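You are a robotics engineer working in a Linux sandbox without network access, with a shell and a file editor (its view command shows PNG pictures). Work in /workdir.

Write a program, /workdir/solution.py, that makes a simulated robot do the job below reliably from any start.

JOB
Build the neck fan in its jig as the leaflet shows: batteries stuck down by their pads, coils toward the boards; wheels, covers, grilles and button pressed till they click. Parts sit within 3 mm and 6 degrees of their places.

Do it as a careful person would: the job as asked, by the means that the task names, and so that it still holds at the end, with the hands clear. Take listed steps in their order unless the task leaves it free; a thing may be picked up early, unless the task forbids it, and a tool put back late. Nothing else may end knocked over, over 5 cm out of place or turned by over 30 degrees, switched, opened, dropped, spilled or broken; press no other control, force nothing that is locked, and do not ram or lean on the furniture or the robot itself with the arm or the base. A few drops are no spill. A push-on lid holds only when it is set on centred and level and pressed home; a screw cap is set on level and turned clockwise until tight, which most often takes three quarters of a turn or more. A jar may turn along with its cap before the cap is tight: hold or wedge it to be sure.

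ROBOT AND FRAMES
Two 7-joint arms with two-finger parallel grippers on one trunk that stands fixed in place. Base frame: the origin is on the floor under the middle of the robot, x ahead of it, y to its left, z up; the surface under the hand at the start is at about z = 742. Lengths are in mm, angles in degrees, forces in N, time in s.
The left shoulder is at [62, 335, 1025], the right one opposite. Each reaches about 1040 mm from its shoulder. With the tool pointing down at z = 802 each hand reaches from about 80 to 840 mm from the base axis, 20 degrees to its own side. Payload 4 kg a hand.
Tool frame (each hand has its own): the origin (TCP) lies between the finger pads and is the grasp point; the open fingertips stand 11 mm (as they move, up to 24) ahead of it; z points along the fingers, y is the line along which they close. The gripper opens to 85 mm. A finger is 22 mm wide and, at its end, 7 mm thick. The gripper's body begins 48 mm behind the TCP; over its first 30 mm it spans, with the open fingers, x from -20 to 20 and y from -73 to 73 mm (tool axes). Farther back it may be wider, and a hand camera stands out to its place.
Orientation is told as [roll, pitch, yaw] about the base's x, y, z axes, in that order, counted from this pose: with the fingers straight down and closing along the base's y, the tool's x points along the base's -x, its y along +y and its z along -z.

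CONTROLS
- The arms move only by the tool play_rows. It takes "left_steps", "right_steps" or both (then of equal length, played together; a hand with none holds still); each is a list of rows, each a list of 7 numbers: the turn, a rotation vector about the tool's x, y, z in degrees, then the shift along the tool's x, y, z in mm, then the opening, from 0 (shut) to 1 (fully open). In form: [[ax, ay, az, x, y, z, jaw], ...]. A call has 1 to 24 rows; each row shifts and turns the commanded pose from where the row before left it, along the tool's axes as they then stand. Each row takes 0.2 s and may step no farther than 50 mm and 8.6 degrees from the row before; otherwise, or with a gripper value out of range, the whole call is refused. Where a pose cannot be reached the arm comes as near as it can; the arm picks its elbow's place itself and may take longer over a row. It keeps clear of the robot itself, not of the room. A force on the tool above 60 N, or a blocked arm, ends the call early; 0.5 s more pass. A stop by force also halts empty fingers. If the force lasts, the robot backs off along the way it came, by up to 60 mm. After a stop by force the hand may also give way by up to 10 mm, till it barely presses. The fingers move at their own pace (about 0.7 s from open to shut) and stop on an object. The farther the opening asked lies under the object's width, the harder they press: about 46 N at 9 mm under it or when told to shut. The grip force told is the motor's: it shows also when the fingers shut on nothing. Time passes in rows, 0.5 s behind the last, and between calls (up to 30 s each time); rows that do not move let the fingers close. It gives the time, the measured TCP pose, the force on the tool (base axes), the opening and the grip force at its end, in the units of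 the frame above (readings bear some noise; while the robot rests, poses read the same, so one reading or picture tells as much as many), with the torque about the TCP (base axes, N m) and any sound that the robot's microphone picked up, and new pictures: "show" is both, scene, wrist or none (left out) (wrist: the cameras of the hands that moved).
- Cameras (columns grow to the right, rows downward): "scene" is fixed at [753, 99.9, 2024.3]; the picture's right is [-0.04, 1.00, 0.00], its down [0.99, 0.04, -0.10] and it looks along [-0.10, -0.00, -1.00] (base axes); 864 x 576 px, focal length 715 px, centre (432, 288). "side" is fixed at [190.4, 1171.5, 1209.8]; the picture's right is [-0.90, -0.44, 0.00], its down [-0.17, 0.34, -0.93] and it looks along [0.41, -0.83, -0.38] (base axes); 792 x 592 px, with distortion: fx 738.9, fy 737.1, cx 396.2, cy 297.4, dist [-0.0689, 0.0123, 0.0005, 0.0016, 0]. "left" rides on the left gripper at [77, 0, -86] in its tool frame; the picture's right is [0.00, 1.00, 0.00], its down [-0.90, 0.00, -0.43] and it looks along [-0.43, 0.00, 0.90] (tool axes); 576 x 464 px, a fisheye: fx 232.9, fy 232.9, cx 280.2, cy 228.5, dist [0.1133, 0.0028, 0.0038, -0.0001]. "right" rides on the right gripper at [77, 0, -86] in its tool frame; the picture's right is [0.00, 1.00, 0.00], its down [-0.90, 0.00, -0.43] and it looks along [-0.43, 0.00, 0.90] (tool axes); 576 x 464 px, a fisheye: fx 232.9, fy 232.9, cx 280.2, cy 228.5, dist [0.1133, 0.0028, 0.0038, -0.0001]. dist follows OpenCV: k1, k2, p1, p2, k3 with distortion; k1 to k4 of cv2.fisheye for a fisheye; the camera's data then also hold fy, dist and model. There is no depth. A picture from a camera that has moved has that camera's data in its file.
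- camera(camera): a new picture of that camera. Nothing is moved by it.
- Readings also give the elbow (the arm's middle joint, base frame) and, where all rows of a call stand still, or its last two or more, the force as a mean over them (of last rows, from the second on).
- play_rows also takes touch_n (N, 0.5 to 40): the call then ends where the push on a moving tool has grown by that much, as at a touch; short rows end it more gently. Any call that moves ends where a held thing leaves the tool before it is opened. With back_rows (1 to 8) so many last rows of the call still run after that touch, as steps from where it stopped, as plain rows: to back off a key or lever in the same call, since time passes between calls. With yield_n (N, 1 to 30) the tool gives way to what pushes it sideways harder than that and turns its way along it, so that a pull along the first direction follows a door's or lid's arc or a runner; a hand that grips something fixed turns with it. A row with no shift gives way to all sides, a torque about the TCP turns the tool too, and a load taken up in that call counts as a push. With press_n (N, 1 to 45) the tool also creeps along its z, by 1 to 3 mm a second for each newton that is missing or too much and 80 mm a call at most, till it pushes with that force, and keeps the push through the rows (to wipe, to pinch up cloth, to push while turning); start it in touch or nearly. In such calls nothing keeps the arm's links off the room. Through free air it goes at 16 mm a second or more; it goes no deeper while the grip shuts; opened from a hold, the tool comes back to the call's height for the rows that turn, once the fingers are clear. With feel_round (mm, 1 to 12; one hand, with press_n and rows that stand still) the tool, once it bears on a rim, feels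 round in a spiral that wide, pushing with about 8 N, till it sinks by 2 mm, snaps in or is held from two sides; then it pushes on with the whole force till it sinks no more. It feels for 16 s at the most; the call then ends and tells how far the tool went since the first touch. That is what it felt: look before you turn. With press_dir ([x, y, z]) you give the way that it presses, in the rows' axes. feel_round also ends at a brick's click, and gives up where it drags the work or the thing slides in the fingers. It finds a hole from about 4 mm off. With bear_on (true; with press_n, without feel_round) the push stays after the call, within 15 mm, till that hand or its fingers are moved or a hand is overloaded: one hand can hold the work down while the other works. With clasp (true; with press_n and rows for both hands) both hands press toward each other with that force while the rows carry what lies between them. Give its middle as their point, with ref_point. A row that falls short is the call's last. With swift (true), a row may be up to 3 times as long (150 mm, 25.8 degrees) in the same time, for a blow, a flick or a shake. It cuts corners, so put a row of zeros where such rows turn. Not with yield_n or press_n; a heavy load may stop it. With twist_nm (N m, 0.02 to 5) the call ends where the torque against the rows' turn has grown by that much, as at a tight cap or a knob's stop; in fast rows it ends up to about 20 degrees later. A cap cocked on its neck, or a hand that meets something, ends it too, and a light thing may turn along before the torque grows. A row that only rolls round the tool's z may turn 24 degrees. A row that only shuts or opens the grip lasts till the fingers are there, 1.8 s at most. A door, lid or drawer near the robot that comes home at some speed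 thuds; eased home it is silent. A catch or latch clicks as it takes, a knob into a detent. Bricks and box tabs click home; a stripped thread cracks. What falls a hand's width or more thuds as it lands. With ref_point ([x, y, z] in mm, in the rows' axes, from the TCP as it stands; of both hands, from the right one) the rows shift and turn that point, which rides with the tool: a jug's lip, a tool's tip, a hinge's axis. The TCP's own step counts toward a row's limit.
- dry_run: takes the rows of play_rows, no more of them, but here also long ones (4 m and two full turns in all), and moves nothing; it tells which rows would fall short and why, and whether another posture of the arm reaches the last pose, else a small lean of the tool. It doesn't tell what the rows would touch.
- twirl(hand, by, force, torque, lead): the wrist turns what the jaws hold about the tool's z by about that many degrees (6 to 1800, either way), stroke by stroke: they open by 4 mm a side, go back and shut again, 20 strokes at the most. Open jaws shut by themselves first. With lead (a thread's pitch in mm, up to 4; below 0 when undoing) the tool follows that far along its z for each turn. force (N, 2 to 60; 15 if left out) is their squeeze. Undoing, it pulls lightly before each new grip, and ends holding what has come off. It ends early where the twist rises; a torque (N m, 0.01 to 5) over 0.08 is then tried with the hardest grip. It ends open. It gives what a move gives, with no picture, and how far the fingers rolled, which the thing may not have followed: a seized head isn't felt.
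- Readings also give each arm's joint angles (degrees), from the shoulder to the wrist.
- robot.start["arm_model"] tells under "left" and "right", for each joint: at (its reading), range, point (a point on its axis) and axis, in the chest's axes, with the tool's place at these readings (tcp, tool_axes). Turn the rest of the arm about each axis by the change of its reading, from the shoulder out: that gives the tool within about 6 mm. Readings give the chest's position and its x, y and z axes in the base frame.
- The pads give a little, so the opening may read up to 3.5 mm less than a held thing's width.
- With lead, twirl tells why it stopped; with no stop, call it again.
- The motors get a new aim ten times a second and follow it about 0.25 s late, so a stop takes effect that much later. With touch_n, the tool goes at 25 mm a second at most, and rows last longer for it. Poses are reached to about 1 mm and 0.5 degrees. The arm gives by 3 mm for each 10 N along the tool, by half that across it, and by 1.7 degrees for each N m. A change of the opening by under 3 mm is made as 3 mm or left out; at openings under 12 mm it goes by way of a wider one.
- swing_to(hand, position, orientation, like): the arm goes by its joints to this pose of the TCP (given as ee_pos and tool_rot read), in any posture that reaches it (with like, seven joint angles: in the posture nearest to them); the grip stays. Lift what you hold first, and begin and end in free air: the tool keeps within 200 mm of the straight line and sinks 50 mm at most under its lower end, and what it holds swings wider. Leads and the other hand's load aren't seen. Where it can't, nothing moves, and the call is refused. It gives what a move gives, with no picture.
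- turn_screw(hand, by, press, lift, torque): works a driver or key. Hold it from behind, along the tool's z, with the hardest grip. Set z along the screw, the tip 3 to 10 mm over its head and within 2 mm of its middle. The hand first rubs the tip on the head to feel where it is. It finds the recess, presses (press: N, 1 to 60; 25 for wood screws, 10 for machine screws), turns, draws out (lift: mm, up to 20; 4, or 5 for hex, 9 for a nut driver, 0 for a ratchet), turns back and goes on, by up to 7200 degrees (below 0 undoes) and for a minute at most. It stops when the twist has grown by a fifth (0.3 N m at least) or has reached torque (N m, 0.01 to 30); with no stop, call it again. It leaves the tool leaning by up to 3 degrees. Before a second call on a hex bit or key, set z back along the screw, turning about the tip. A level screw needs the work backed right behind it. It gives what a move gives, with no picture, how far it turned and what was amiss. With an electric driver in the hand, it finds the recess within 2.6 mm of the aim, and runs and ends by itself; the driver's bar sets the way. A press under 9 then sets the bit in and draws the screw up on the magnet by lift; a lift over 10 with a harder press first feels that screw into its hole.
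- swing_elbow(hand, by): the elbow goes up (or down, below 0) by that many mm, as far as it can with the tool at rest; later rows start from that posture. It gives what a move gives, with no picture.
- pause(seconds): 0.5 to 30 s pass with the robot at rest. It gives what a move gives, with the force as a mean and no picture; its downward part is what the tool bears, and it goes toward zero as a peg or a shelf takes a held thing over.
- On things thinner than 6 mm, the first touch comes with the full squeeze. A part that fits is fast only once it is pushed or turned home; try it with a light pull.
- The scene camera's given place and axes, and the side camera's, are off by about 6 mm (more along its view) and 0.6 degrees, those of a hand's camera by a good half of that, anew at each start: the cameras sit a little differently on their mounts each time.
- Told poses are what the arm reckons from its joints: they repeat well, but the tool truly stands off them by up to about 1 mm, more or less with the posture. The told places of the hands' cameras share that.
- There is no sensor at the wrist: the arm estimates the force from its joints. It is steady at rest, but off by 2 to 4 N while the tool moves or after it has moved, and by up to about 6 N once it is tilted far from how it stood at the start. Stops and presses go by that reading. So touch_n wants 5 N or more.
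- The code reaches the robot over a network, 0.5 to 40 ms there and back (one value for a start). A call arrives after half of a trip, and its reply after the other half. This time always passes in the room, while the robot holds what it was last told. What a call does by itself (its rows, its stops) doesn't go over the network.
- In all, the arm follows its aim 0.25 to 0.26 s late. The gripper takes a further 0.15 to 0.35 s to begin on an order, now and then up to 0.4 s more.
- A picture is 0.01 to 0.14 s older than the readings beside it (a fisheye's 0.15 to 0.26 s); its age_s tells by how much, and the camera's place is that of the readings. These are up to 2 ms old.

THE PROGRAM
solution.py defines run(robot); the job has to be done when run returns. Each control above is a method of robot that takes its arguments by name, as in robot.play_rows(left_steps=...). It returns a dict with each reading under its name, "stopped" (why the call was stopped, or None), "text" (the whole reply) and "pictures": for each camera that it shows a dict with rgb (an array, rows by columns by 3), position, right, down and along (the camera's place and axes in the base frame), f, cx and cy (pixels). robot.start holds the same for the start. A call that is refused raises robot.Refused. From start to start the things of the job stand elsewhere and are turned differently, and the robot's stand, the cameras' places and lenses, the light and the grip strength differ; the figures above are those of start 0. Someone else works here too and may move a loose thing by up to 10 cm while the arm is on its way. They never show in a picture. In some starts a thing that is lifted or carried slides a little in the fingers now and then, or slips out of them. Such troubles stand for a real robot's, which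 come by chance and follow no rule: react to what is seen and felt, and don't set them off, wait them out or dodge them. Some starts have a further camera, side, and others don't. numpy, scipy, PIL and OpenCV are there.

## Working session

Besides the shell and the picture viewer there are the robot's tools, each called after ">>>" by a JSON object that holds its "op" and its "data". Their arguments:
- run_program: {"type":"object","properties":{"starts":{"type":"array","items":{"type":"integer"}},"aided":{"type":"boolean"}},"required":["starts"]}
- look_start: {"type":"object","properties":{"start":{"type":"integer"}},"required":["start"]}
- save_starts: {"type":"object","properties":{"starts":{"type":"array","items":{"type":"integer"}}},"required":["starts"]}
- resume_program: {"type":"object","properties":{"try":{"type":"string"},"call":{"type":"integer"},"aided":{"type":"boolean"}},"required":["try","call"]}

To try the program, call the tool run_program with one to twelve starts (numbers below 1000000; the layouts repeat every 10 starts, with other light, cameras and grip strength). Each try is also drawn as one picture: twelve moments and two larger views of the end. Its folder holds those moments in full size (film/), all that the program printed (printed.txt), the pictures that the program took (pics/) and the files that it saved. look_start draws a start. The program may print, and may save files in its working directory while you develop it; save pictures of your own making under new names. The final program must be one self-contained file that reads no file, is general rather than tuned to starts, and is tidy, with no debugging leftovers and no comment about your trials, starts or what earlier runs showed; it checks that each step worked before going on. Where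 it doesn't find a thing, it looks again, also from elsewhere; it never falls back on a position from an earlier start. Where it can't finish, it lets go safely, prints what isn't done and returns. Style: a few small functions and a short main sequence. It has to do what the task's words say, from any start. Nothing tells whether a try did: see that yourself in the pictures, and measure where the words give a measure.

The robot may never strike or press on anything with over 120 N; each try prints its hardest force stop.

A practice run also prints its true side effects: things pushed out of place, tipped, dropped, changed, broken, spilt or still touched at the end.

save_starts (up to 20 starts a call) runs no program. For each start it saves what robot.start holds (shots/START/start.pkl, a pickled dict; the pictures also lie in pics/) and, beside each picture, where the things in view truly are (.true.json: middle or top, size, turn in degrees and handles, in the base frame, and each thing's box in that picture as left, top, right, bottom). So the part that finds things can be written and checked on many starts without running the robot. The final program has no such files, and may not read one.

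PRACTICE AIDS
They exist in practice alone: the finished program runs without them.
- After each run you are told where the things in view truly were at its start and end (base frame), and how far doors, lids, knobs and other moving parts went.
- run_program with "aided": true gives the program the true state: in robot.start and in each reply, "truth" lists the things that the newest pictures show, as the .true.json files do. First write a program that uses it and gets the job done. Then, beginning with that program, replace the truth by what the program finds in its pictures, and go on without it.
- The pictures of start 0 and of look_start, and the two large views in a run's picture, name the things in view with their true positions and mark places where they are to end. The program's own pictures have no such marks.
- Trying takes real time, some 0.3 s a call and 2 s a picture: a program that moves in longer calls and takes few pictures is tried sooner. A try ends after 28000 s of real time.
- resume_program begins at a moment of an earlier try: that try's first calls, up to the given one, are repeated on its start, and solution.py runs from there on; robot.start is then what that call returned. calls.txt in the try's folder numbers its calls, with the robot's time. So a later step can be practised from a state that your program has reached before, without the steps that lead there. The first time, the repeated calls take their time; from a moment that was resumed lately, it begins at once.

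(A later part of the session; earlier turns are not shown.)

>>> {"op": "run_program", "data": {"starts": [31,32,33,34,36,38], "aided": true}}

```text
start 31: the program ran to its end; ended at 1930 s after 1157 calls; force stops 0; side effects: none; picture: runs/031_start31/film.png
truly, at the start (base frame, mm): left bare shell middle [418.0, 155.0, 751.0], turned -158.0 degrees; blower motor middle [579.0, 688.0, 747.0], turned -60.0 degrees; window plate middle [677.0, 533.0, 745.0], turned -22.0 degrees; padded battery middle [760.0, -316.0, 750.0], turned -157.0 degrees; charging board middle [658.0, 428.0, 745.0], turned -59.0 degrees; right bare shell middle [615.0, 27.0, 751.0], turned -89.0 degrees; blower motor middle [423.0, 14.0, 747.0], turned 44.0 degrees; window plate middle [809.0, -296.0, 745.0], turned 10.0 degrees; padded battery middle [500.0, -133.0, 750.0], turned -85.0 degrees; control board middle [681.0, -251.0, 745.0], turned -76.0 degrees; neck band middle [808.0, 689.0, 746.0], turned -9.0 degrees; blower wheel middle [526.0, 468.0, 746.0], turned -76.0 degrees; left shell cover middle [408.0, 411.0, 747.0], turned 20.0 degrees; blue intake grille middle [577.0, 627.0, 744.0], turned 14.0 degrees; blower wheel middle [600.0, -181.0, 746.0], turned 53.0 degrees; right shell cover middle [649.0, -66.0, 749.0], turned -85.0 degrees
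truly, at the end (base frame, mm): left bare shell middle [615.0, 280.0, 763.0], turned -88.0 degrees; blower motor middle [545.0, 283.0, 761.0], turned -90.0 degrees; window plate middle [546.0, 283.0, 776.0], turned -82.0 degrees; padded battery middle [613.0, 285.0, 764.0], turned 2.0 degrees; charging board middle [670.0, 285.0, 767.0], turned -87.0 degrees; right bare shell middle [620.0, 141.0, 763.0], turned -88.0 degrees; blower motor middle [550.0, 133.0, 761.0], turned 91.0 degrees; window plate middle [551.0, 132.0, 776.0], turned 1.0 degrees; padded battery middle [618.0, 136.0, 764.0], turned 3.0 degrees; control board middle [674.0, 140.0, 767.0], turned -88.0 degrees; neck band middle [719.0, 214.0, 764.0], turned -88.0 degrees; blower wheel middle [545.0, 283.0, 764.0], turned -91.0 degrees; left shell cover middle [615.0, 280.0, 777.0], turned -88.0 degrees; blue intake grille middle [545.0, 283.0, 786.0], turned -14.0 degrees; blower wheel middle [550.0, 133.0, 764.0], turned 35.0 degrees; right shell cover middle [620.0, 141.0, 779.0], turned -88.0 degrees
neck band: it slipped out of the fingers
right cover: it slipped out of the fingers
left cover: it slid in the fingers
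right grille: it slipped out of the fingers
The neck fan is built.

start 32: the program ran to its end; ended at 1823 s after 936 calls; force stops 0; side effects: nf shell l on the floor; nf motor l on the floor; nf wheel l on the floor; nf plate l on the floor; nf cell r on the floor; picture: runs/031_start32/film.png
truly, at the start (base frame, mm): left bare shell middle [651.0, 231.0, 743.0], turned -91.0 degrees; blower motor middle [380.0, 192.0, 739.0], turned 41.0 degrees; window plate middle [514.0, 421.0, 737.0], turned -79.0 degrees; padded battery middle [783.0, -432.0, 742.0], turned 64.0 degrees; charging board middle [812.0, 367.0, 737.0], turned 115.0 degrees; right bare shell middle [405.0, 48.0, 743.0], turned -166.0 degrees; blower motor middle [628.0, -125.0, 739.0], turned -77.0 degrees; window plate middle [716.0, -142.0, 737.0], turned 160.0 degrees; padded battery middle [628.0, -384.0, 742.0], turned 78.0 degrees; control board middle [874.0, -197.0, 737.0], turned -147.0 degrees; neck band middle [801.0, 494.0, 738.0], turned -87.0 degrees; blower wheel middle [890.0, 331.0, 738.0], turned 62.0 degrees; left shell cover middle [663.0, 335.0, 740.0], turned -86.0 degrees; blue intake grille middle [587.0, 442.0, 737.0], turned -15.0 degrees; blower wheel middle [462.0, -340.0, 738.0], turned 139.0 degrees; right shell cover middle [434.0, -206.0, 741.0], turned 116.0 degrees
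truly, at the end (base frame, mm): left bare shell middle [291.0, -682.0, 9.0], turned 51.0 degrees; blower motor middle [234.0, -645.0, 2.0], turned -173.0 degrees; window plate middle [658.0, -500.0, -3.0], turned 49.0 degrees; padded battery middle [615.0, -26.0, 758.0], turned -2.0 degrees; charging board middle [812.0, 367.0, 737.0], turned 115.0 degrees; right bare shell middle [617.0, -21.0, 758.0], turned -92.0 degrees; blower motor middle [549.0, -24.0, 754.0], turned -92.0 degrees; window plate middle [548.0, -25.0, 769.0], turned 170.0 degrees; padded battery middle [293.0, -681.0, 1.0], turned -51.0 degrees; control board middle [874.0, -197.0, 737.0], turned -147.0 degrees; neck band middle [801.0, 494.0, 738.0], turned -87.0 degrees; blower wheel middle [234.0, -645.0, -2.0], turned -106.0 degrees; left shell cover middle [663.0, 335.0, 740.0], turned -86.0 degrees; blue intake grille middle [592.0, 433.0, 737.0], turned -12.0 degrees; blower wheel middle [548.0, -24.0, 757.0], turned 140.0 degrees; right shell cover middle [434.0, -206.0, 741.0], turned 116.0 degrees
left battery: it slipped out of the fingers
left battery: the fingers did not get hold of it
left battery: the fingers did not get hold of it
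left battery: the fingers did not get hold of it
left battery: the fingers did not get hold of it
left battery: the fingers did not get hold of it
left battery: the fingers did not get hold of it
left battery: the fingers did not get hold of it
left battery: the fingers did not get hold of it
Stopped: the left battery could not be built in.
Not done: left battery, right board, left board, neck band, right cover, left cover, right button, right grille, left grille

start 33: the program ran to its end; ended at 2266 s after 1344 calls; force stops 0; side effects: none; picture: runs/031_start33/film.png
truly, at the start (base frame, mm): left bare shell middle [476.0, 27.0, 748.0], turned -171.0 degrees; blower motor middle [627.0, 367.0, 744.0], turned 133.0 degrees; window plate middle [522.0, 430.0, 742.0], turned 82.0 degrees; padded battery middle [668.0, -307.0, 747.0], turned 59.0 degrees; charging board middle [655.0, 103.0, 742.0], turned -35.0 degrees; right bare shell middle [388.0, -191.0, 748.0], turned 0.0 degrees; blower motor middle [606.0, -471.0, 744.0], turned -168.0 degrees; window plate middle [695.0, -529.0, 742.0], turned -178.0 degrees; padded battery middle [738.0, -215.0, 753.0], turned 91.0 degrees; control board middle [731.0, -315.0, 742.0], turned 169.0 degrees; neck band middle [717.0, 252.0, 743.0], turned -174.0 degrees; blower wheel middle [690.0, 471.0, 744.0], turned 141.0 degrees; left shell cover middle [481.0, 257.0, 745.0], turned -102.0 degrees; blue intake grille middle [932.0, 283.0, 742.0], turned 26.0 degrees; blower wheel middle [815.0, -329.0, 744.0], turned -97.0 degrees; right shell cover middle [391.0, -434.0, 746.0], turned -30.0 degrees
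truly, at the end (base frame, mm): left bare shell middle [634.0, 0.0, 760.0], turned -87.0 degrees; blower motor middle [564.0, 2.0, 758.0], turned 137.0 degrees; window plate middle [564.0, 2.0, 774.0], turned 4.0 degrees; padded battery middle [640.0, -143.0, 761.0], turned 5.0 degrees; charging board middle [688.0, 7.0, 764.0], turned -87.0 degrees; right bare shell middle [641.0, -138.0, 760.0], turned -87.0 degrees; blower motor middle [572.0, -147.0, 758.0], turned -154.0 degrees; window plate middle [572.0, -147.0, 774.0], turned 173.0 degrees; padded battery middle [631.0, 6.0, 761.0], turned 4.0 degrees; control board middle [696.0, -138.0, 764.0], turned -87.0 degrees; neck band middle [740.0, -63.0, 761.0], turned -86.0 degrees; blower wheel middle [564.0, 2.0, 761.0], turned 118.0 degrees; left shell cover middle [634.0, 0.0, 775.0], turned -87.0 degrees; blue intake grille middle [564.0, 2.0, 784.0], turned -30.0 degrees; blower wheel middle [572.0, -147.0, 761.0], turned -100.0 degrees; right shell cover middle [641.0, -138.0, 776.0], turned -88.0 degrees
right battery: the fingers did not get hold of it
right button: it slipped out of the fingers
right button: the fingers did not get hold of it
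right grille: it slipped out of the fingers
The neck fan is built.

start 34: the program crashed; ended at 1271 s after 726 calls; force stops 0; side effects: none; picture: runs/031_start34/film.png
truly, at the start (base frame, mm): left bare shell middle [693.0, 178.0, 754.0], turned -105.0 degrees; blower motor middle [718.0, 533.0, 750.0], turned 18.0 degrees; window plate middle [498.0, 222.0, 748.0], turned -76.0 degrees; padded battery middle [549.0, -388.0, 753.0], turned 94.0 degrees; charging board middle [849.0, 156.0, 748.0], turned -44.0 degrees; right bare shell middle [447.0, -157.0, 754.0], turned -42.0 degrees; blower motor middle [612.0, -443.0, 750.0], turned 6.0 degrees; window plate middle [630.0, -333.0, 748.0], turned -86.0 degrees; padded battery middle [701.0, -329.0, 753.0], turned -101.0 degrees; control board middle [659.0, -402.0, 748.0], turned -71.0 degrees; neck band middle [844.0, 429.0, 749.0], turned -46.0 degrees; blower wheel middle [371.0, 201.0, 749.0], turned 24.0 degrees; left shell cover middle [752.0, 292.0, 750.0], turned -97.0 degrees; blue intake grille middle [642.0, 422.0, 747.0], turned -158.0 degrees; blower wheel middle [517.0, -494.0, 749.0], turned 31.0 degrees; right shell cover middle [695.0, -200.0, 752.0], turned 62.0 degrees
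truly, at the end (base frame, mm): left bare shell middle [656.0, 52.0, 766.0], turned -93.0 degrees; blower motor middle [587.0, 61.0, 764.0], turned 1.0 degrees; window plate middle [586.0, 62.0, 779.0], turned -93.0 degrees; padded battery middle [613.0, -61.0, 772.0], turned 39.0 degrees; charging board middle [849.0, 156.0, 748.0], turned -44.0 degrees; right bare shell middle [612.0, -55.0, 771.0], turned -51.0 degrees; blower motor middle [561.0, -103.0, 772.0], turned 73.0 degrees; window plate middle [561.0, -103.0, 789.0], turned -53.0 degrees; padded battery middle [701.0, -329.0, 753.0], turned -101.0 degrees; control board middle [659.0, -402.0, 748.0], turned -71.0 degrees; neck band middle [844.0, 429.0, 749.0], turned -46.0 degrees; blower wheel middle [587.0, 61.0, 767.0], turned -39.0 degrees; left shell cover middle [752.0, 292.0, 750.0], turned -97.0 degrees; blue intake grille middle [642.0, 422.0, 747.0], turned -158.0 degrees; blower wheel middle [562.0, -103.0, 776.0], turned 95.0 degrees; right shell cover middle [647.0, -223.0, 752.0], turned 72.0 degrees
right battery: the fingers did not get hold of it
right battery: the fingers did not get hold of it
right battery: the fingers did not get hold of it
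right battery: the fingers did not get hold of it
right battery: it slipped out of the fingers
right battery: it slipped out of the fingers
right battery: the fingers did not get hold of it
right battery: the fingers did not get hold of it
right battery: the fingers did not get hold of it
Stopped: the right battery could not be built in.
Traceback (most recent call last):
  File "solution.py", line 1432, in run
    try: _run(_Spy(robot))
         ~~~~^^^^^^^^^^^^^
  File "solution.py", line 1388, in run
    bench.park(*bench.hands)
    ~~~~~~~~~~^^^^^^^^^^^^^^
  File "solution.py", line 748, in park
    hand.travel(hand.home, self.floor, self.gate)
    ~~~~~~~~~~~^^^^^^^^^^^^^^^^^^^^^^^^^^^^^^^^^^
  File "solution.py", line 684, in travel
    self.go(ends[0], *(ends if close else detour), ends[1], pose, **options)
    ~~~~~~~^^^^^^^^^^^^^^^^^^^^^^^^^^^^^^^^^^^^^^^^^^^^^^^^^^^^^^^^^^^^^^^^^
  File "solution.py", line 662, in go
    if not self.move(*poses, **options):
           ~~~~~~~~~^^^^^^^^^^^^^^^^^^^
  File "solution.py", line 658, in move
    raise Trouble("the arm fell short")
<run_path>.Trouble: the arm fell short

start 36: the program ran to its end; ended at 860 s after 577 calls; force stops 0; side effects: none; picture: runs/031_start36/film.png
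truly, at the start (base frame, mm): left bare shell middle [377.0, 144.0, 747.0], turned -173.0 degrees; blower motor middle [607.0, 438.0, 743.0], turned -70.0 degrees; window plate middle [495.0, 473.0, 741.0], turned -122.0 degrees; padded battery middle [577.0, -293.0, 746.0], turned -53.0 degrees; charging board middle [616.0, 625.0, 741.0], turned 22.0 degrees; right bare shell middle [618.0, 8.0, 747.0], turned -94.0 degrees; blower motor middle [748.0, -38.0, 743.0], turned -152.0 degrees; window plate middle [584.0, -187.0, 741.0], turned -174.0 degrees; padded battery middle [695.0, -340.0, 746.0], turned -39.0 degrees; control board middle [662.0, -167.0, 741.0], turned -150.0 degrees; neck band middle [870.0, 635.0, 742.0], turned -24.0 degrees; blower wheel middle [514.0, 689.0, 743.0], turned -16.0 degrees; left shell cover middle [389.0, 586.0, 744.0], turned -75.0 degrees; blue intake grille middle [758.0, 562.0, 741.0], turned -173.0 degrees; blower wheel middle [557.0, -115.0, 743.0], turned -164.0 degrees; right shell cover middle [396.0, -126.0, 745.0], turned -38.0 degrees
truly, at the end (base frame, mm): left bare shell middle [314.0, 162.0, 747.0], turned -166.0 degrees; blower motor middle [607.0, 438.0, 743.0], turned -70.0 degrees; window plate middle [495.0, 473.0, 741.0], turned -122.0 degrees; padded battery middle [577.0, -293.0, 746.0], turned -53.0 degrees; charging board middle [616.0, 625.0, 741.0], turned 22.0 degrees; right bare shell middle [618.0, 8.0, 747.0], turned -94.0 degrees; blower motor middle [748.0, -38.0, 743.0], turned -152.0 degrees; window plate middle [584.0, -187.0, 741.0], turned -174.0 degrees; padded battery middle [695.0, -340.0, 746.0], turned -39.0 degrees; control board middle [662.0, -167.0, 741.0], turned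 -150.0 degrees; neck band middle [870.0, 635.0, 742.0], turned -24.0 degrees; blower wheel middle [514.0, 689.0, 743.0], turned -16.0 degrees; left shell cover middle [389.0, 586.0, 744.0], turned -75.0 degrees; blue intake grille middle [758.0, 562.0, 741.0], turned -173.0 degrees; blower wheel middle [557.0, -115.0, 743.0], turned -164.0 degrees; right shell cover middle [396.0, -126.0, 745.0], turned -38.0 degrees
right shell: it is no longer where it was
right shell: it does not go into its seat
right shell: it does not go into its seat
right shell: it does not go into its seat
right shell: it does not go into its seat
right shell: it does not go into its seat
right shell: it does not go into its seat
right shell: it does not go into its seat
right shell: it does not go into its seat
right shell: it does not go into its seat
right shell: it slipped out of the fingers
Stopped: the right shell could not be built in.
Not done: right shell, left shell, right motor, left motor, right wheel, left wheel, right window plate, left window plate, right battery, left battery, right board, left board, neck band, right cover, left cover, right button, right grille, left grille

start 38: the program ran to its end; ended at 1859 s after 1110 calls; force stops 0; side effects: none; picture: runs/031_start38/film.png
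truly, at the start (base frame, mm): left bare shell middle [412.0, 214.0, 759.0], turned 167.0 degrees; blower motor middle [540.0, 548.0, 755.0], turned -108.0 degrees; window plate middle [838.0, 455.0, 753.0], turned 57.0 degrees; padded battery middle [605.0, 112.0, 770.0], turned -92.0 degrees; charging board middle [657.0, 359.0, 753.0], turned 48.0 degrees; right bare shell middle [537.0, -120.0, 759.0], turned -77.0 degrees; blower motor middle [548.0, -281.0, 755.0], turned 165.0 degrees; window plate middle [963.0, -139.0, 753.0], turned -104.0 degrees; padded battery middle [835.0, -305.0, 758.0], turned 165.0 degrees; control board middle [646.0, -242.0, 753.0], turned 158.0 degrees; neck band middle [695.0, 626.0, 754.0], turned -135.0 degrees; blower wheel middle [439.0, 523.0, 755.0], turned -60.0 degrees; left shell cover middle [596.0, 448.0, 756.0], turned -78.0 degrees; blue intake grille middle [754.0, 417.0, 753.0], turned 45.0 degrees; blower wheel middle [537.0, -356.0, 755.0], turned 25.0 degrees; right shell cover middle [769.0, -142.0, 757.0], turned 101.0 degrees
truly, at the end (base frame, mm): left bare shell middle [619.0, 211.0, 771.0], turned -84.0 degrees; blower motor middle [549.0, 210.0, 769.0], turned -132.0 degrees; window plate middle [550.0, 210.0, 785.0], turned 6.0 degrees; padded battery middle [616.0, 216.0, 772.0], turned 5.0 degrees; charging board middle [672.0, 219.0, 775.0], turned -85.0 degrees; right bare shell middle [633.0, 73.0, 771.0], turned -85.0 degrees; blower motor middle [564.0, 61.0, 769.0], turned 171.0 degrees; window plate middle [565.0, 61.0, 785.0], turned -82.0 degrees; padded battery middle [631.0, 67.0, 772.0], turned 5.0 degrees; control board middle [687.0, 74.0, 775.0], turned -86.0 degrees; neck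 band middle [727.0, 151.0, 772.0], turned -84.0 degrees; blower wheel middle [549.0, 210.0, 772.0], turned -84.0 degrees; left shell cover middle [619.0, 211.0, 786.0], turned -84.0 degrees; blue intake grille middle [549.0, 210.0, 795.0], turned 51.0 degrees; blower wheel middle [564.0, 61.0, 772.0], turned 33.0 degrees; right shell cover middle [633.0, 73.0, 787.0], turned -85.0 degrees
The neck fan is built.
```

```bash
cd /workdir && wc -l src/*.py && cat src/k_work.py
```

```text
   86 src/a_geometry.py
   65 src/b_camera.py
  143 src/c_shapes.py
   92 src/d_fit.py
   92 src/e_find.py
   84 src/f_parts.py
  137 src/g_hand.py
  134 src/h_bench.py
  191 src/i_look.py
  131 src/j_plan.py
  235 src/k_work.py
 1390 total

# ---------------------------------------------------------------- handling a part

CARRY = 22  # mm a row
SHIFTS = [(0, 0), *map(tuple, ring(0.8)[:-1:8]), *map(tuple, ring(1.6)[4::8])]


def last_look(hand, part, pose):
    view = hand.look()
    spread = (3, 3, 0.2, FIXED, FIXED, FIXED if part.symmetry == ROUND else 1)
    was = pose  #dbg
    pose, share = fit(part.edges, [view], pose, spread, (4, 3, 2))
    log('  last look', six(inverse(was) @ pose), share)  #dbg
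    keep('pre', part, [view], pose)  #dbg
    if share < 0.4:
        raise Trouble("it is no longer where it was")
    return pose


def pick(bench, grasp, sighting):
    part, hand = grasp.part, grasp.hand
    if hand is not sighting.hand and grasp.turn is not None:
        sighting = inspect(bench, hand, part, sighting.pose) or sighting
    bench.send(hand, raised(sighting.pose @ grasp.grip, 32), jaw=grasp.width + 40)
    tool = (last_look(hand, part, sighting.pose) if tilt_of(sighting.pose) < 8 else sighting.pose) @ grasp.grip
    hand.go(raised(tool, part.height + 6), jaw=grasp.opening)
    hand.settle(raised(tool, part.height + 3))
    if not hand.touches(tool) or hand.pose[2, 3] < tool[2, 3] + (part.height - 4.5 if grasp.turn is None else 1.5):
        hand.go(jaw=grasp.width - 2)
        hand.go(jaw=grasp.width - 9)
    log('  grip', hand.read("opening"), hand.read("grasp_force"), six(inverse(tool) @ hand.pose), hand.read("ft_force"))  #dbg
    if not grasp.holds:
        bench.failed = np.r_[bench.failed, [tool]]
        hand.go(jaw=grasp.opening)
        raise Trouble("the fingers did not get hold of it")
    grasp.grip = grasp.grip @ frame((inverse(tool) @ hand.pose)[:3, 3] * (1, 0, 1))
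    hand.go(raised(hand.aim, 30), step=10)


def release(grasp, play):
    grasp.hand.go(jaw=grasp.width + play)
    grasp.hand.go(raised(grasp.hand.aim, 30), step=10)


def set_down(bench, grasp, place):
    """Sets the part down at this place; returns the place."""
    tool = place @ grasp.grip
    tool = raised(tool, max(-6, bench.height - lowest(tool, grasp.width)))
    bench.send(grasp.hand, raised(tool, 26), step=CARRY)
    grasp.hand.touches(tool)
    log('  set down', six(place), (grasp.hand.pose - place @ grasp.grip)[:3, 3], grasp.hand.read("joint angles"))  #dbg
    release(grasp, 8)
    return place


def check_grip(grasp, view):
    """Corrects the grip from a picture of the part in the fingers; it may be squeezed but must not have slid."""
    part, pads = grasp.part, flat(z=tip_reach(grasp.width) - 3)
    squeeze = min(view.opening / grasp.width, 1) if grasp.width > 30 else 1
    turns = (0.1, 3, 3) if part.radius > 30 else (0.1, 0.3, FIXED if part.symmetry == ROUND else 1)

    def held(x, scale=1):
        return pads @ frame(x[:3], x[3:6]) @ np.diag([1, scale, 1, 1]) @ inverse(grasp.grip @ pads)

    def fitted(slide, reaches):
        return adjust(part.edges, [view], lambda x, view: view.tool @ held(x, squeeze + x[6]), np.zeros(7),
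                      (slide, 0.5, 0.1, *turns, 0.02), reaches)

    near, far = fitted(0.7, (4, 3, 2)), fitted(3, (10, 6, 4, 2))
    x, share = far if far[1] > near[1] + 0.1 else near
    log('  held', x, share)  #dbg
    keep('held', part, [view], view.tool @ held(x, squeeze + x[6]), inverse(grasp.grip))  #dbg
    if not grasp.holds:
        raise Trouble("it slipped out of the fingers")
    if share > (0.5 if grasp.width > 14.5 else 0.7):  # a narrow part lies in the fingers' shadow
        if abs(x[0]) > 1.6:
            raise Trouble("it slid in the fingers")
        grasp.grip = inverse(held(x))


def see_base(bench, hand, part, views):
    """Brings the pose of what the part is set on up to date from these pictures."""
    base = base_of(bench, part)
    if base:
        pose, share = fit(base.edges, views, hand.jig @ bench.built[base], (1, 1, 0.1, FIXED, FIXED, 0.5), (4, 3, 2))
        log('  base', six(inverse(hand.jig @ bench.built[base]) @ pose), share)  #dbg
        keep('base', part, views, pose, base.edges)  #dbg
        if share > 0.7:
            bench.built[base] = inverse(hand.jig) @ pose


def aim(bench, grasp):
    """Brings the part over its seat, looking at both; returns the tool's pose with the part seated."""
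    part, hand = grasp.part, grasp.hand
    bench.send(hand, raised(seat_of(bench, hand, part, grasp.turn) @ grasp.grip, part.entry + 6), step=CARRY)
    view = hand.look()
    check_grip(grasp, view)
    see_base(bench, hand, part, [view.without(apply(view.tool @ inverse(grasp.grip), part.body))])
    return seat_of(bench, hand, part, grasp.turn) @ grasp.grip


def lower(hand, part, seated):
    """Lowers the part into its seat, trying a little to each side while it bears on something."""
    def proud(shift):
        hand.go(raised(hand.aim, max(seated[2, 3] + part.entry + 1 - hand.aim[2, 3], 0)),
                flat(*shift, part.entry + 1) @ seated)
        met = hand.touches(flat(*shift, part.stop - 7) @ seated, force=7)
        log('  lower', np.array(shift), met, (hand.pose - seated)[:3, 3], hand.read("ft_force"))  #dbg
        return hand.pose[2, 3] - seated[2, 3] - part.stop

    if hand.touches(raised(seated, part.entry + 2), force=10):
        raise Trouble("something is in its way")
    if part.drop:
        return hand.settle(raised(seated, part.drop))
    hand.settle(raised(seated, part.entry + 1))
    heights = {}
    for shift in SHIFTS:
        heights[shift] = proud(shift)
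        if heights[shift] < 0.9:
            return None
    if min(heights.values()) > 2.5 or not any(proud(shift) < min(heights.values()) + 0.5
                                              for shift in sorted(heights, key=heights.get)[:3] * 2):
        raise Trouble("it does not go into its seat")


def set_in(bench, grasp):
    lower(grasp.hand, grasp.part, aim(bench, grasp))
    release(grasp, 3.5)
    return seat_of(bench, grasp.hand, grasp.part)


def carry(bench, part, sighting, to_seat=True):
    """Takes the part to its seat, or first to a handier place; returns where it was let go."""
    if part.name == "battery" and bench.on_jig(sighting.pose[:3, 3]):  # a shell has no room to take it by its ends
        sighting, to_seat = replace(sighting, pose=rolled(sighting.pose)), False
    grasp = choose_grasp(bench, part, sighting, to_seat)
    hand, place = grasp.hand, free_place(bench, grasp) if grasp.turn is None else None
    pick(bench, grasp, sighting)
    for place in (place, sighting.pose):
        try:
            return set_in(bench, grasp) if place is None else set_down(bench, grasp, place)
        except Trouble as trouble:
            print(f"{part.title}: {trouble}")
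            log('  TROUBLE', trouble)  #dbg
        hand.move()
        if not grasp.holds:
            return hand.pose @ inverse(grasp.grip)
    hand.touches(raised(hand.aim, bench.height - hand.aim[2, 3]))
    release(grasp, 8)
    return hand.pose @ inverse(grasp.grip)


def in_seat(bench, part, sighting, pressed):
    """Whether the pictures show the part in its seat; till it is pressed it may stand a little proud."""
    hand, pose = sighting.hand, sighting.pose
    if length((pose - seat_of(bench, hand, part))[:3, 3]) > 15:
        return False
    see_base(bench, hand, part, [view.without(apply(pose, part.body)) for view in sighting.views])
    off = inverse(seat_of(bench, hand, part)) @ pose
    off = off @ flat(yaw=-part.symmetry * round(yaw_of(off) / part.symmetry))
    rise = (apply(off, part.body) - part.body)[:, 2].max()
    log('  CHECK', part.title, six(off), 'rise', rise, six(inverse(hand.jig) @ pose))  #dbg
    aside, proud = (2.8, 3) if not part.presses else (4, 3) if pressed else (2.4, 6)
    return length((apply(off, part.middle) - part.middle)[:2]) < aside and abs(yaw_of(off)) < 5.5 and rise < proud


def press(bench, hand, part, pose):
    """Presses the part home with shut fingers; tells whether it clicked, if it is one that clicks."""
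    for x, y in part.presses:
        point = apply(pose, (x, y, part.height))
        top = hand.pointing(point, wrap(yaw_of(hand.jig) - hand.bearing(point)))
        bench.send(hand, raised(top, 14), jaw=0)
        idle = hand.read("ft_force")
        hand.touches(raised(top, -6))
        for _ in range(16):
            log('  press', (hand.pose - top)[:3, 3], hand.read("ft_force") - idle)  #dbg
            missing = idle + (0, 0, 52 if part.clicks else 32) - hand.read("ft_force")
            if bench.clicked or missing[2] < 3:
                break
            hand.move(frame(np.clip(-missing / (6, 6, 2), -4, 4)) @ hand.aim, step=2)
        hand.robot.pause(seconds=2)
        hand.go(raised(top, 20), step=10)
        if bench.clicked:
            return True
    return not part.clicks


def build_in(bench, part):
    """Finds the part, sets it in and presses it, till pictures show it home."""
    hints, pressed = [], not part.presses
    bench.sounds.clear()
    for _ in range(16):
        if QUICK and _ > 9: break  #dbg
        try:
            sighting = find(bench, part, hints)
            hints = [sighting.pose]
            if not in_seat(bench, part, sighting, pressed):
                pressed = not part.presses
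                hints = [carry(bench, part, sighting)]
            elif not pressed:
                pressed = press(bench, sighting.hand, part, sighting.pose)
                if part is BUTTON and not pressed:  # it looks the same upside down, but then does not click
                    hints = [sighting.pose @ BUTTON_OVER]
            else:
                bench.built[part] = inverse(sighting.hand.jig) @ sighting.pose
                return
        except Trouble as trouble:
            print(f"{part.title}: {trouble}")
            log('  TROUBLE', trouble)  #dbg
    raise Lost(f"the {part.title} could not be built in")


def clear_batteries(bench):
    """Moves any battery that lies on the jig or against another thing to the bare mat."""
    for guess in spots_of(bench, BATTERY, bench.scene())[:2]:
        sighting = inspect(bench, bench.nearest_hand(guess[:3, 3]), BATTERY, guess)
        if sighting:
            near = np.abs(apply(inverse(sighting.pose), obstacles(bench, BATTERY, sighting)))
            if np.sum((near[:, 0] < 46) & (near[:, 1] < 21)) > 10:
                carry(bench, BATTERY, sighting, to_seat=False)


def run(robot):
    bench = Bench(robot)
    try:
        survey(bench)
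        clear_batteries(bench)
        for part in PARTS:
            part in bench.built or log('PART', part.title); checkpoint(bench)  #dbg
            build_in(bench, part)
    except (Trouble, Lost, robot.Refused) as trouble:
        print(f"Stopped: {trouble}.")
    bench.park(*bench.hands)
    missing = [part.title for part in PARTS if part not in bench.built]
    print("Not done: " + ", ".join(missing) if missing else "The neck fan is built.")
```

```bash
cd /workdir && cat src/f_parts.py src/g_hand.py src/h_bench.py
```

```text
# ---------------------------------------------------------------- the parts, in the leaflet's order

@dataclass(eq=False)
class Part:
    name: str
    colours: str
    outline: np.ndarray
    edges: np.ndarray
    grips: list  # x, y, the side that the camera is on and the width between the fingers
    height: float
    tips: float  # the fingertips' height over its underside
    seat: tuple  # its place on the base
    entry: float  # how far over its seat it first meets something
    stop: float = 0  # how far over its seat it rests till it is pressed
    drop: float = 0  # how far over its seat it is let go, where the fingers have no room to go on
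    spare_grips: tuple = ()  # only for moving it about the bench
    marks: tuple = ()  # further contours that tell which way up it lies
    rim_grips: tuple = ()  # for turning it over, if its grips won't do
    symmetry: float = 360  # the least turn that leaves it the same
    pitch: float = 16  # how far the hand may lean as it sets it in
    presses: tuple = ()  # where it is pressed home
    clicks: bool = False
    base: str = "shell"
    side: str = "right"

    def __post_init__(self):
        self.edges = np.vstack(self.edges)
        self.middle = np.r_[(self.outline.min(axis=0) + self.outline.max(axis=0)) / 2, self.edges[:, 2].mean()]
        self.radius = length(self.outline - self.middle[:2]).max()
        self.body = np.array([(x, y, z) for x, y in self.outline for z in (0, self.height)])
        self.yaws = [0] if self.symmetry == ROUND else list(range(0, self.symmetry, 3))
        self.title = f"{self.side} {self.name}".strip()

    def on_left(self, **changes):
        mirror = dict(side="left", outline=self.outline * (1, -1), edges=mirrored(self.edges),
                      seat=np.multiply(self.seat, (1, -1, 1)), presses=[(x, -y) for x, y in self.presses],
                      grips=[(x, -y, -heading, width) for x, y, heading, width in self.grips])
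        return replace(self, **{**mirror, **changes})


def across(width, x=0, y=0, heading=0, every=180):
    return [(x, y, heading + turn, width) for turn in range(0, 360, every)]


def band_grips(*angles):
    return [grip for a in angles for grip in across(15, *ring(BAND_RADIUS, BAND_CENTRE, 0, a)[0], a + 90)]


ROUND = 1
SHELL = Part("shell", "pale", pod_outline(), shell_edges(), across(52, x=57), height=22, tips=7, seat=(-82.4, -75, 0),
             entry=9, base="jig")
MOTOR = Part("motor", "pale", ring(7), motor_edges(), across(14, every=15), height=13.6, tips=3.2, seat=(0, 0, 2),
             entry=3, rim_grips=across(19, every=15), symmetry=ROUND, pitch=8)
WHEEL = Part("wheel", "yellow", ring(20.5), wheel_edges(), across(41.4, every=15), height=13.2, tips=7.2,
             seat=(0, 0, 5.2), entry=12, drop=10.4, marks=wheel_marks(), symmetry=ROUND, pitch=0,
             presses=((0, 0),), clicks=True)
PLATE = Part("window plate", "pale", ring(25.4), plate_edges(), across(13, every=15), height=9.6, tips=3.7,
             seat=(0, 0, 18.7), entry=3.5, marks=plate_marks(), rim_grips=across(50.8, every=15), symmetry=90)
BATTERY = Part("battery", "blue", box(-34, 34, -9, 9), battery_edges(), across(18, x=-18), height=19, tips=6,
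               seat=(66, 0, 2), entry=8, drop=2.8, spare_grips=across(71, 1.5, 0, 90),
               rim_grips=across(71, 1.5, 0, 90), pitch=8, presses=((0, 0),))
BOARD = Part("board", "lime pale", box(-12, 12, -12, 12), board_edges(LIME, 0.8, 9.4), across(8.6, 5.1, 1.5, 90),
             height=9.6, tips=4, seat=(124.1, 3, 9.6), entry=5, spare_grips=across(12, x=4.4),
             marks=[from_below(*board_edges(LIME, 0, 1)[:2], z=0)], rim_grips=across(24, every=90), pitch=8)
BAND = Part("neck band", "pale", np.vstack([band_arc(7, 72), band_arc(-7, -72)]), band_edges(),
            band_grips(0, -12, 12, -24, 24), height=12, tips=2, seat=(69.5, 0, 6.5), entry=12, pitch=32, base="jig",
            side="")
COVER = Part("cover", "pale", pod_outline(), cover_edges(), across(51.5, x=66), height=15, tips=4.5, seat=(0, 0, 18),
             entry=5, stop=1, presses=((70, 0), (30, 0), (145, 9)), clicks=True)
BUTTON = Part("button", "red", ring(6.5), button_edges(), across(13, every=15), height=10, tips=4.5,
              seat=(123.6, 2.7, 14.8), entry=4, stop=1.3, marks=[from_below(*button_edges())], symmetry=ROUND,
              presses=((0, 0),), clicks=True, base="cover")
BUTTON_OVER = frame((0, 0, BUTTON.height), (180, 0, 0))
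GRILLE = Part("grille", "red", ring(21), grille_edges(RED), across(42, every=15), height=9, tips=3.5, seat=(0, 0, 11.8),
              entry=4, stop=1.3, marks=grille_marks(RED), symmetry=ROUND, pitch=8, presses=((0, 0),), clicks=True,
              base="cover")
PARTS = [SHELL, SHELL.on_left(), MOTOR, MOTOR.on_left(), WHEEL, WHEEL.on_left(), PLATE, PLATE.on_left(),
         BATTERY, BATTERY.on_left(), BOARD,
         BOARD.on_left(colours="navy pale", edges=board_edges(BLUE, 1, 6.5), grips=across(5.5, 3.75, -1.5, 90),
                       marks=[from_below(*board_edges(BLUE, 0, 1)[:2], z=0)]),
         BAND, COVER, COVER.on_left(), BUTTON, GRILLE,
         GRILLE.on_left(colours="blue", edges=grille_edges(BLUE), marks=grille_marks(BLUE))]


# ---------------------------------------------------------------- moving a hand

TIP, WIDE = tip_reach(0), 85
UPPER_ARM, FOREARM, WRIST = 420.8, 314.3, 309.5
NEAR, FAR = 275, 722  # the wrist's distances from its shoulder between which the arm moves freely


def line(start, end, step=45):
    """Poses along the straight way from start to end, a row apart."""
    shift, turn = end[:3, 3] - start[:3, 3], turn_of(inverse(start) @ end)
    count = int(max(length(shift) / step, length(turn) / 7.5)) + 1
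    return [frame(shift * u) @ start @ frame(turn=turn * u) for u in np.linspace(0, 1, count + 1)[1:]]


class Hand:
    """One arm with its gripper and camera; aim is the pose that it was last told to take."""

    def __init__(self, robot, name, sounds):
        self.robot, self.name, self.sounds, self.reading = robot, name, sounds, robot.start
        self.side = 1 if name == "left" else -1
        self.shoulder = np.array([60, 330 * self.side, 1025.0])
        self.home = self.pointing((150, 690 * self.side, 890))
        self.aim, self.jaw = self.pose, WIDE
        self.mount, self.jig = np.eye(4), None

    def read(self, what):
        return np.array(self.reading[f"{self.name}_{what}"])

    @property
    def pose(self):
        turn = Rotation.from_euler("xyz", self.read("tool_rot"), degrees=True).as_rotvec(degrees=True)
        return frame(self.read("ee_pos"), turn) @ frame(turn=(0, 180, 0))

    @property
    def parked(self):
        return length((self.pose - self.home)[:3, 3]) < 20

    def bearing(self, point):
        return np.degrees(np.arctan2(point[1] - self.shoulder[1], point[0] - self.shoulder[0]))

    def polar(self, pose):
        """A pose as bearing and distance from the shoulder, height, lean (two angles) and twist of the wrist."""
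        bearing = self.bearing(pose[:3, 3])
        local = inverse(flat(*self.shoulder[:2], 0, bearing)) @ pose @ DOWN
        twist = yaw_of(local)
        return np.r_[bearing, local[[0, 2], 3], turn_of(local @ flat(yaw=-twist))[:2], twist]

    def from_polar(self, bearing, distance, height, lean_x, lean_y, twist):
        return (flat(*self.shoulder[:2], 0, bearing) @ frame((distance, 0, height), (lean_x, lean_y, 0))
                @ flat(yaw=twist) @ DOWN)

    def reaches(self, pose):
        """Whether the arm takes this pose with its elbow up and its wrist bent downward."""
        x, y, z = apply(pose, (0, 0, -WRIST)) - self.shoulder
        span = length((x, y, z))
        if not NEAR < span < FAR:
            return False
        dip = np.arccos((FOREARM ** 2 + span ** 2 - UPPER_ARM ** 2) / (2 * FOREARM * span)) + np.arccos(z / span)
        wrist = Rotation.from_euler("ZY", (np.arctan2(y, x), dip)).inv() * Rotation.from_matrix(pose[:3, :3])
        swivel, bend, twist = wrist.as_euler("ZYZ", degrees=True)
        return abs(swivel) < 90 and 6 < bend < 114 and abs(twist) > 20 and abs(self.polar(pose)[5]) < 150

    def strain(self, pose):
        _, distance, _, _, _, twist = self.polar(pose)
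        return (twist / 80) ** 2 + ((distance - 520) / 150) ** 2

    def pointing(self, point, twist=0):
        """The most upright pose within reach that has the shut fingertips at point."""
        for lean in sorted(range(-20, 60), key=abs):
            pose = self.from_polar(self.bearing(point), length((point - self.shoulder)[:2]), point[2], 0, -lean, twist)
            if self.reaches(pose @ flat(z=-TIP)):
                return pose @ flat(z=-TIP)
        raise Trouble("out of reach")

    def move(self, *poses, jaw=None, step=45, **options):
        """Goes straight through the poses; tells whether it got to the end without a stop."""
        self.jaw = self.jaw if jaw is None else min(max(jaw, 0), WIDE)
        path = [self.aim]
        for pose in poses or [self.aim]:
            path += line(path[-1], pose, step)
        steps = [inverse(a) @ b for a, b in zip(path, path[1:])]
        rows = [np.r_[turn_of(s), s[:3, 3], self.jaw / WIDE].tolist() for s in steps]
        for first in range(0, len(rows), 24):
            self.reading = self.robot.play_rows(**{f"{self.name}_steps": rows[first:first + 24]}, **options)
            self.sounds.append(self.reading.get("heard") or "")
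            if self.reading["stopped"]:
                self.aim = self.pose
                if "left the tool" in self.reading["stopped"]:
                    raise Trouble("it slipped out of the fingers")
                return False
        miss = inverse(path[-1]) @ self.pose
        drift = 0 if length(self.read("ft_force")) > 8 else np.clip(length(miss[:3, 3]) / 2.5, 0.25, 1)
        self.aim = path[-1] @ frame(drift * miss[:3, 3], drift * turn_of(miss))
        if drift * length(miss[:3, 3]) > 12:
            raise Trouble("the arm fell short")
        return True

    def go(self, *poses, **options):
        if not self.move(*poses, **options):
            raise Trouble(self.reading["stopped"])

    def touches(self, pose, force=6):
        """Creeps toward pose; tells whether something was met on the way."""
        return not self.move(pose, step=3, touch_n=force)

    def settle(self, pose):
        """Comes down to pose again and again till the joints' friction leaves the tool right over it."""
        self.go(pose)
        for _ in range(6):
            if length((self.pose - pose)[:2, 3]) > 0.5:
                self.go(raised(pose, 3), pose)

    def travel(self, pose, floor, gate, **options):
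        """Goes round the shoulder to pose, above floor, and beyond x = gate only straight out and in."""
        ends = [raised(p, max(floor - p[2, 3], 0)) for p in (self.aim, pose)]
        a, b = (self.polar(flat(x=min(gate - p[0, 3], 0)) @ p) for p in ends)
        count = int(max(abs(b[0] - a[0]) / 20, abs(b[5] - a[5]) / 60)) + 1
        arc = [self.from_polar(*p) for p in np.linspace(a, b, count + 1)]
        detour = [flat(x=min(gate - p[0, 3], 0)) @ p for p in arc]
        close = length((pose - self.aim)[:2, 3]) < 90 and abs(b[5] - a[5]) < 120
        self.go(ends[0], *(ends if close else detour), ends[1], pose, **options)

    def unwind(self):
        """Swings the arm home into its plain posture, with the elbow up."""
        bearing = self.bearing(self.home[:3, 3])
        with suppress(self.robot.Refused):
            self.reading = self.robot.swing_to(hand=self.name, position=self.home[:3, 3].tolist(),
                                               orientation=[0, 0, float(wrap(bearing + 180))],
                                               like=[-abs(float(bearing)), 20, 0, 110, 0, 50, 0])
        self.aim = self.pose

    def look(self):
        self.reading = self.robot.pause(seconds=0.5)
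        picture = self.robot.camera(camera=self.name)["pictures"][self.name]
        return View(picture, self.mount, self.pose, float(self.read("opening")))


# ---------------------------------------------------------------- the bench

JIG, JIG_HALF, JIG_HEIGHT = np.vstack(jig_edges()), np.array([132, 124]), 12
FIXED = 0.01  # a spread that lets nothing move


def gripper(opening):
    """Blocks round the gripper: from x, to x, half the width and the z of the front end, in the tool's axes."""
    tip, half = tip_reach(opening), opening / 2
    return [(-11, 11, half + 8, tip), (-11, 11, half + 13, tip - 7), (-12, 12, half + 17, tip - 14),
            (-20, 20, half + 31, tip - 36), (-20, 20, 70, -48), (-45, 100, 45, -62)]


def clearance(tool, opening, points, sideways=1):
    """How far the gripper stays from these points, with a weight on gaps at its sides; below zero it would hit one."""
    x, y, z = apply(inverse(tool), points).T
    return min(np.maximum(sideways * np.max([back - x, x - front, abs(y) - wide], axis=0), z - end).min(initial=99)
               for back, front, wide, end in gripper(opening))


def lowest(tool, opening):
    return apply(tool, [(x, y, end) for *xs, wide, end in gripper(opening) for x in xs for y in (-wide, wide)])[:, 2].min()


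class Bench:
    """The hands and what is known of the table, the jig, the leaflet and the parts built in."""

    def __init__(self, robot):
        self.robot, self.sounds = robot, []
        self.hands = [Hand(robot, name, self.sounds) for name in ("left", "right")]
        self.height, self.gate, self.scene_mount = 742, 600, np.eye(4)
        self.jig, self.leaflet = None, np.zeros((0, 3))
        self.built = {}  # each part's pose in the jig's axes
        self.failed = np.zeros((0, 4, 4))  # the tool's poses at grasps that failed

    @property
    def floor(self):
        """The least height at which a hand carries a part over everything on the bench."""
        return self.height + JIG_HEIGHT + 46 + max([22] + [pose[2, 3] + p.height for p, pose in self.built.items()])

    @property
    def clicked(self):
        return any("snap" in sound or "click" in sound for sound in self.sounds)

    def park(self, *hands):
        for hand in hands:
            if not hand.parked:
                hand.travel(hand.home, self.floor, self.gate)
                if abs(hand.read("joint angles")[2]) > 15:
                    hand.unwind()

    def send(self, hand, pose, **options):
        self.park(*[other for other in self.hands if other is not hand])
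        hand.travel(pose, self.floor, self.gate, **options)

    def allows(self, hand, pose, opening=WIDE):
        """Whether the hand reaches this pose clear of the trunk and the leaflet, also a little above it."""
        return (hand.reaches(pose) and hand.reaches(raised(pose, max(self.floor - pose[2, 3], 0)))
                and apply(pose, (0, 0, -WRIST))[0] > 180 and clearance(pose, opening, self.leaflet) > 6
                and clearance(raised(pose, 32), min(opening + 32, WIDE), self.leaflet) > 6)

    def nearest_hand(self, point):
        return min(self.hands, key=lambda hand: max(length(point - hand.shoulder), 720) + 20 * hand.parked
                   + length(point - hand.shoulder) / 100)

    def on_jig(self, points, margin=0):
        return np.all(np.abs(apply(inverse(self.jig), points)[..., :2]) < JIG_HALF + margin, axis=-1)

    def has_built(self, part, point):
        """Whether a part of this kind is built in at this point."""
        return any(other.name == part.name and length((apply(self.jig @ pose, other.middle) - point)[:2]) < 15
                   for other, pose in self.built.items())

    def scene(self):
        self.park(*self.hands)
        return View(self.robot.camera(camera="scene")["pictures"]["scene"], self.scene_mount)

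    def chart(self, view, centre=(650, 100), half=(450, 800), height=8, step=2):
        view = view.without(self.leaflet) if len(self.leaflet) else view
        return Chart(view, (*centre[:2], self.height + height), half, step)


def calibrate(bench, hand, jig):
    """Finds the jig as this arm reckons it, by touch and sight, and how the hand's camera sits."""
    spot = (-88, 75 * hand.side, 0)
    bench.send(hand, hand.pointing(apply(raised(jig, 150), spot)))
    views = [hand.look()]
    jig, share = fit(jig_edges()[0], views, jig, (30, 30, 15, FIXED, FIXED, 8), (40, 25, 12, 6, 3))
    for x, y, twist in ((-90, 80, -120), (-120, -40, -50), (10, 90, 0), (-120, -20, 50), (-80, 80, 120)):
        bench.send(hand, hand.pointing(apply(jig, (x, y * hand.side, 55)), twist))
        views.append(hand.look())
    jig = fit_mount(JIG, views, jig)[0]
    chart = Chart(views[0], jig[:3, 3], (150, 150), 1)
    bare = chart.share("jig", ring(20))
    spots = apply(jig, [spot, (-35, 85 * hand.side, 0), (-90, 0, 0)])
    spot = max(spots, key=lambda p: round(bare.flat[length(chart.points - p).argmin()], 1))
    bench.send(hand, raised(hand.pointing(spot), 25), jaw=0)
    if share < 0.6 or not hand.touches(raised(hand.pointing(spot), -20)):
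        raise Trouble("the jig is not where it seemed")
    jig[2, 3] = apply(hand.pose, [(-11, 0, TIP), (11, 0, TIP)])[:, 2].min() + 0.3
    hand.jig, hand.mount, share = fit_mount(JIG, views, jig)
    log('cal', hand.name, six(hand.jig), hand.mount[:3, 3], turn_of(hand.mount), share)  #dbg
    hand.go(raised(hand.pose, 50))
    hand.go(jaw=WIDE)
    if share < 0.6:
        raise Trouble(f"the {hand.name} camera does not make out the jig")


def survey(bench):
    """Finds the jig, the table's height and the leaflet, and sets the cameras right."""
    for hand in bench.hands:
        hand.unwind()
    scene = bench.scene()
    chart = bench.chart(scene, height=JIG_HEIGHT, step=4)
    plate = SimpleNamespace(colours="jig", outline=box(-132, 132, -124, 124), edges=jig_edges()[0],
                            middle=np.zeros(3), yaws=range(-30, 31, 2))
    jig = chart.spots(plate)[0][1]
    for hand in bench.hands:
        calibrate(bench, hand, jig)
        jig = bench.jig = hand.jig.copy()
        bench.height = jig[2, 3] - JIG_HEIGHT
    seen = fit(jig_edges()[0], [scene], jig, (30, 30, FIXED, FIXED, FIXED, 1), (14, 8, 4, 2))[0]
    scene.pose = jig @ inverse(seen) @ scene.pose
    bench.scene_mount = inverse(scene.told) @ scene.pose
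    fits = [fit(leaflet_edges(), [scene], jig @ flat(172, y, -JIG_HEIGHT), (30, 60, FIXED, FIXED, FIXED, 8),
                (25, 15, 8, 4, 2)) for y in (-150, -75, 0, 75, 150)]
    leaflet = max(fits, key=lambda found: found[1])[0]
    log('leaflet', six(inverse(jig) @ leaflet), [f[1] for f in fits])  #dbg
    front = [(x, y, x * LEAFLET_SLOPE) for x in np.linspace(0, LEAFLET_DEPTH, 24) for y in np.linspace(-1, 1, 29)]
    back = [(x, y, z) for x in range(0, 241, 15) for y in (-1, 1) for z in range(0, 251, 15) if z < x * LEAFLET_SLOPE]
    bench.leaflet = apply(leaflet, np.array(front + back) * (1, LEAFLET_HALF, 1))
    bench.gate = bench.leaflet[:, 0].min() - 110
```

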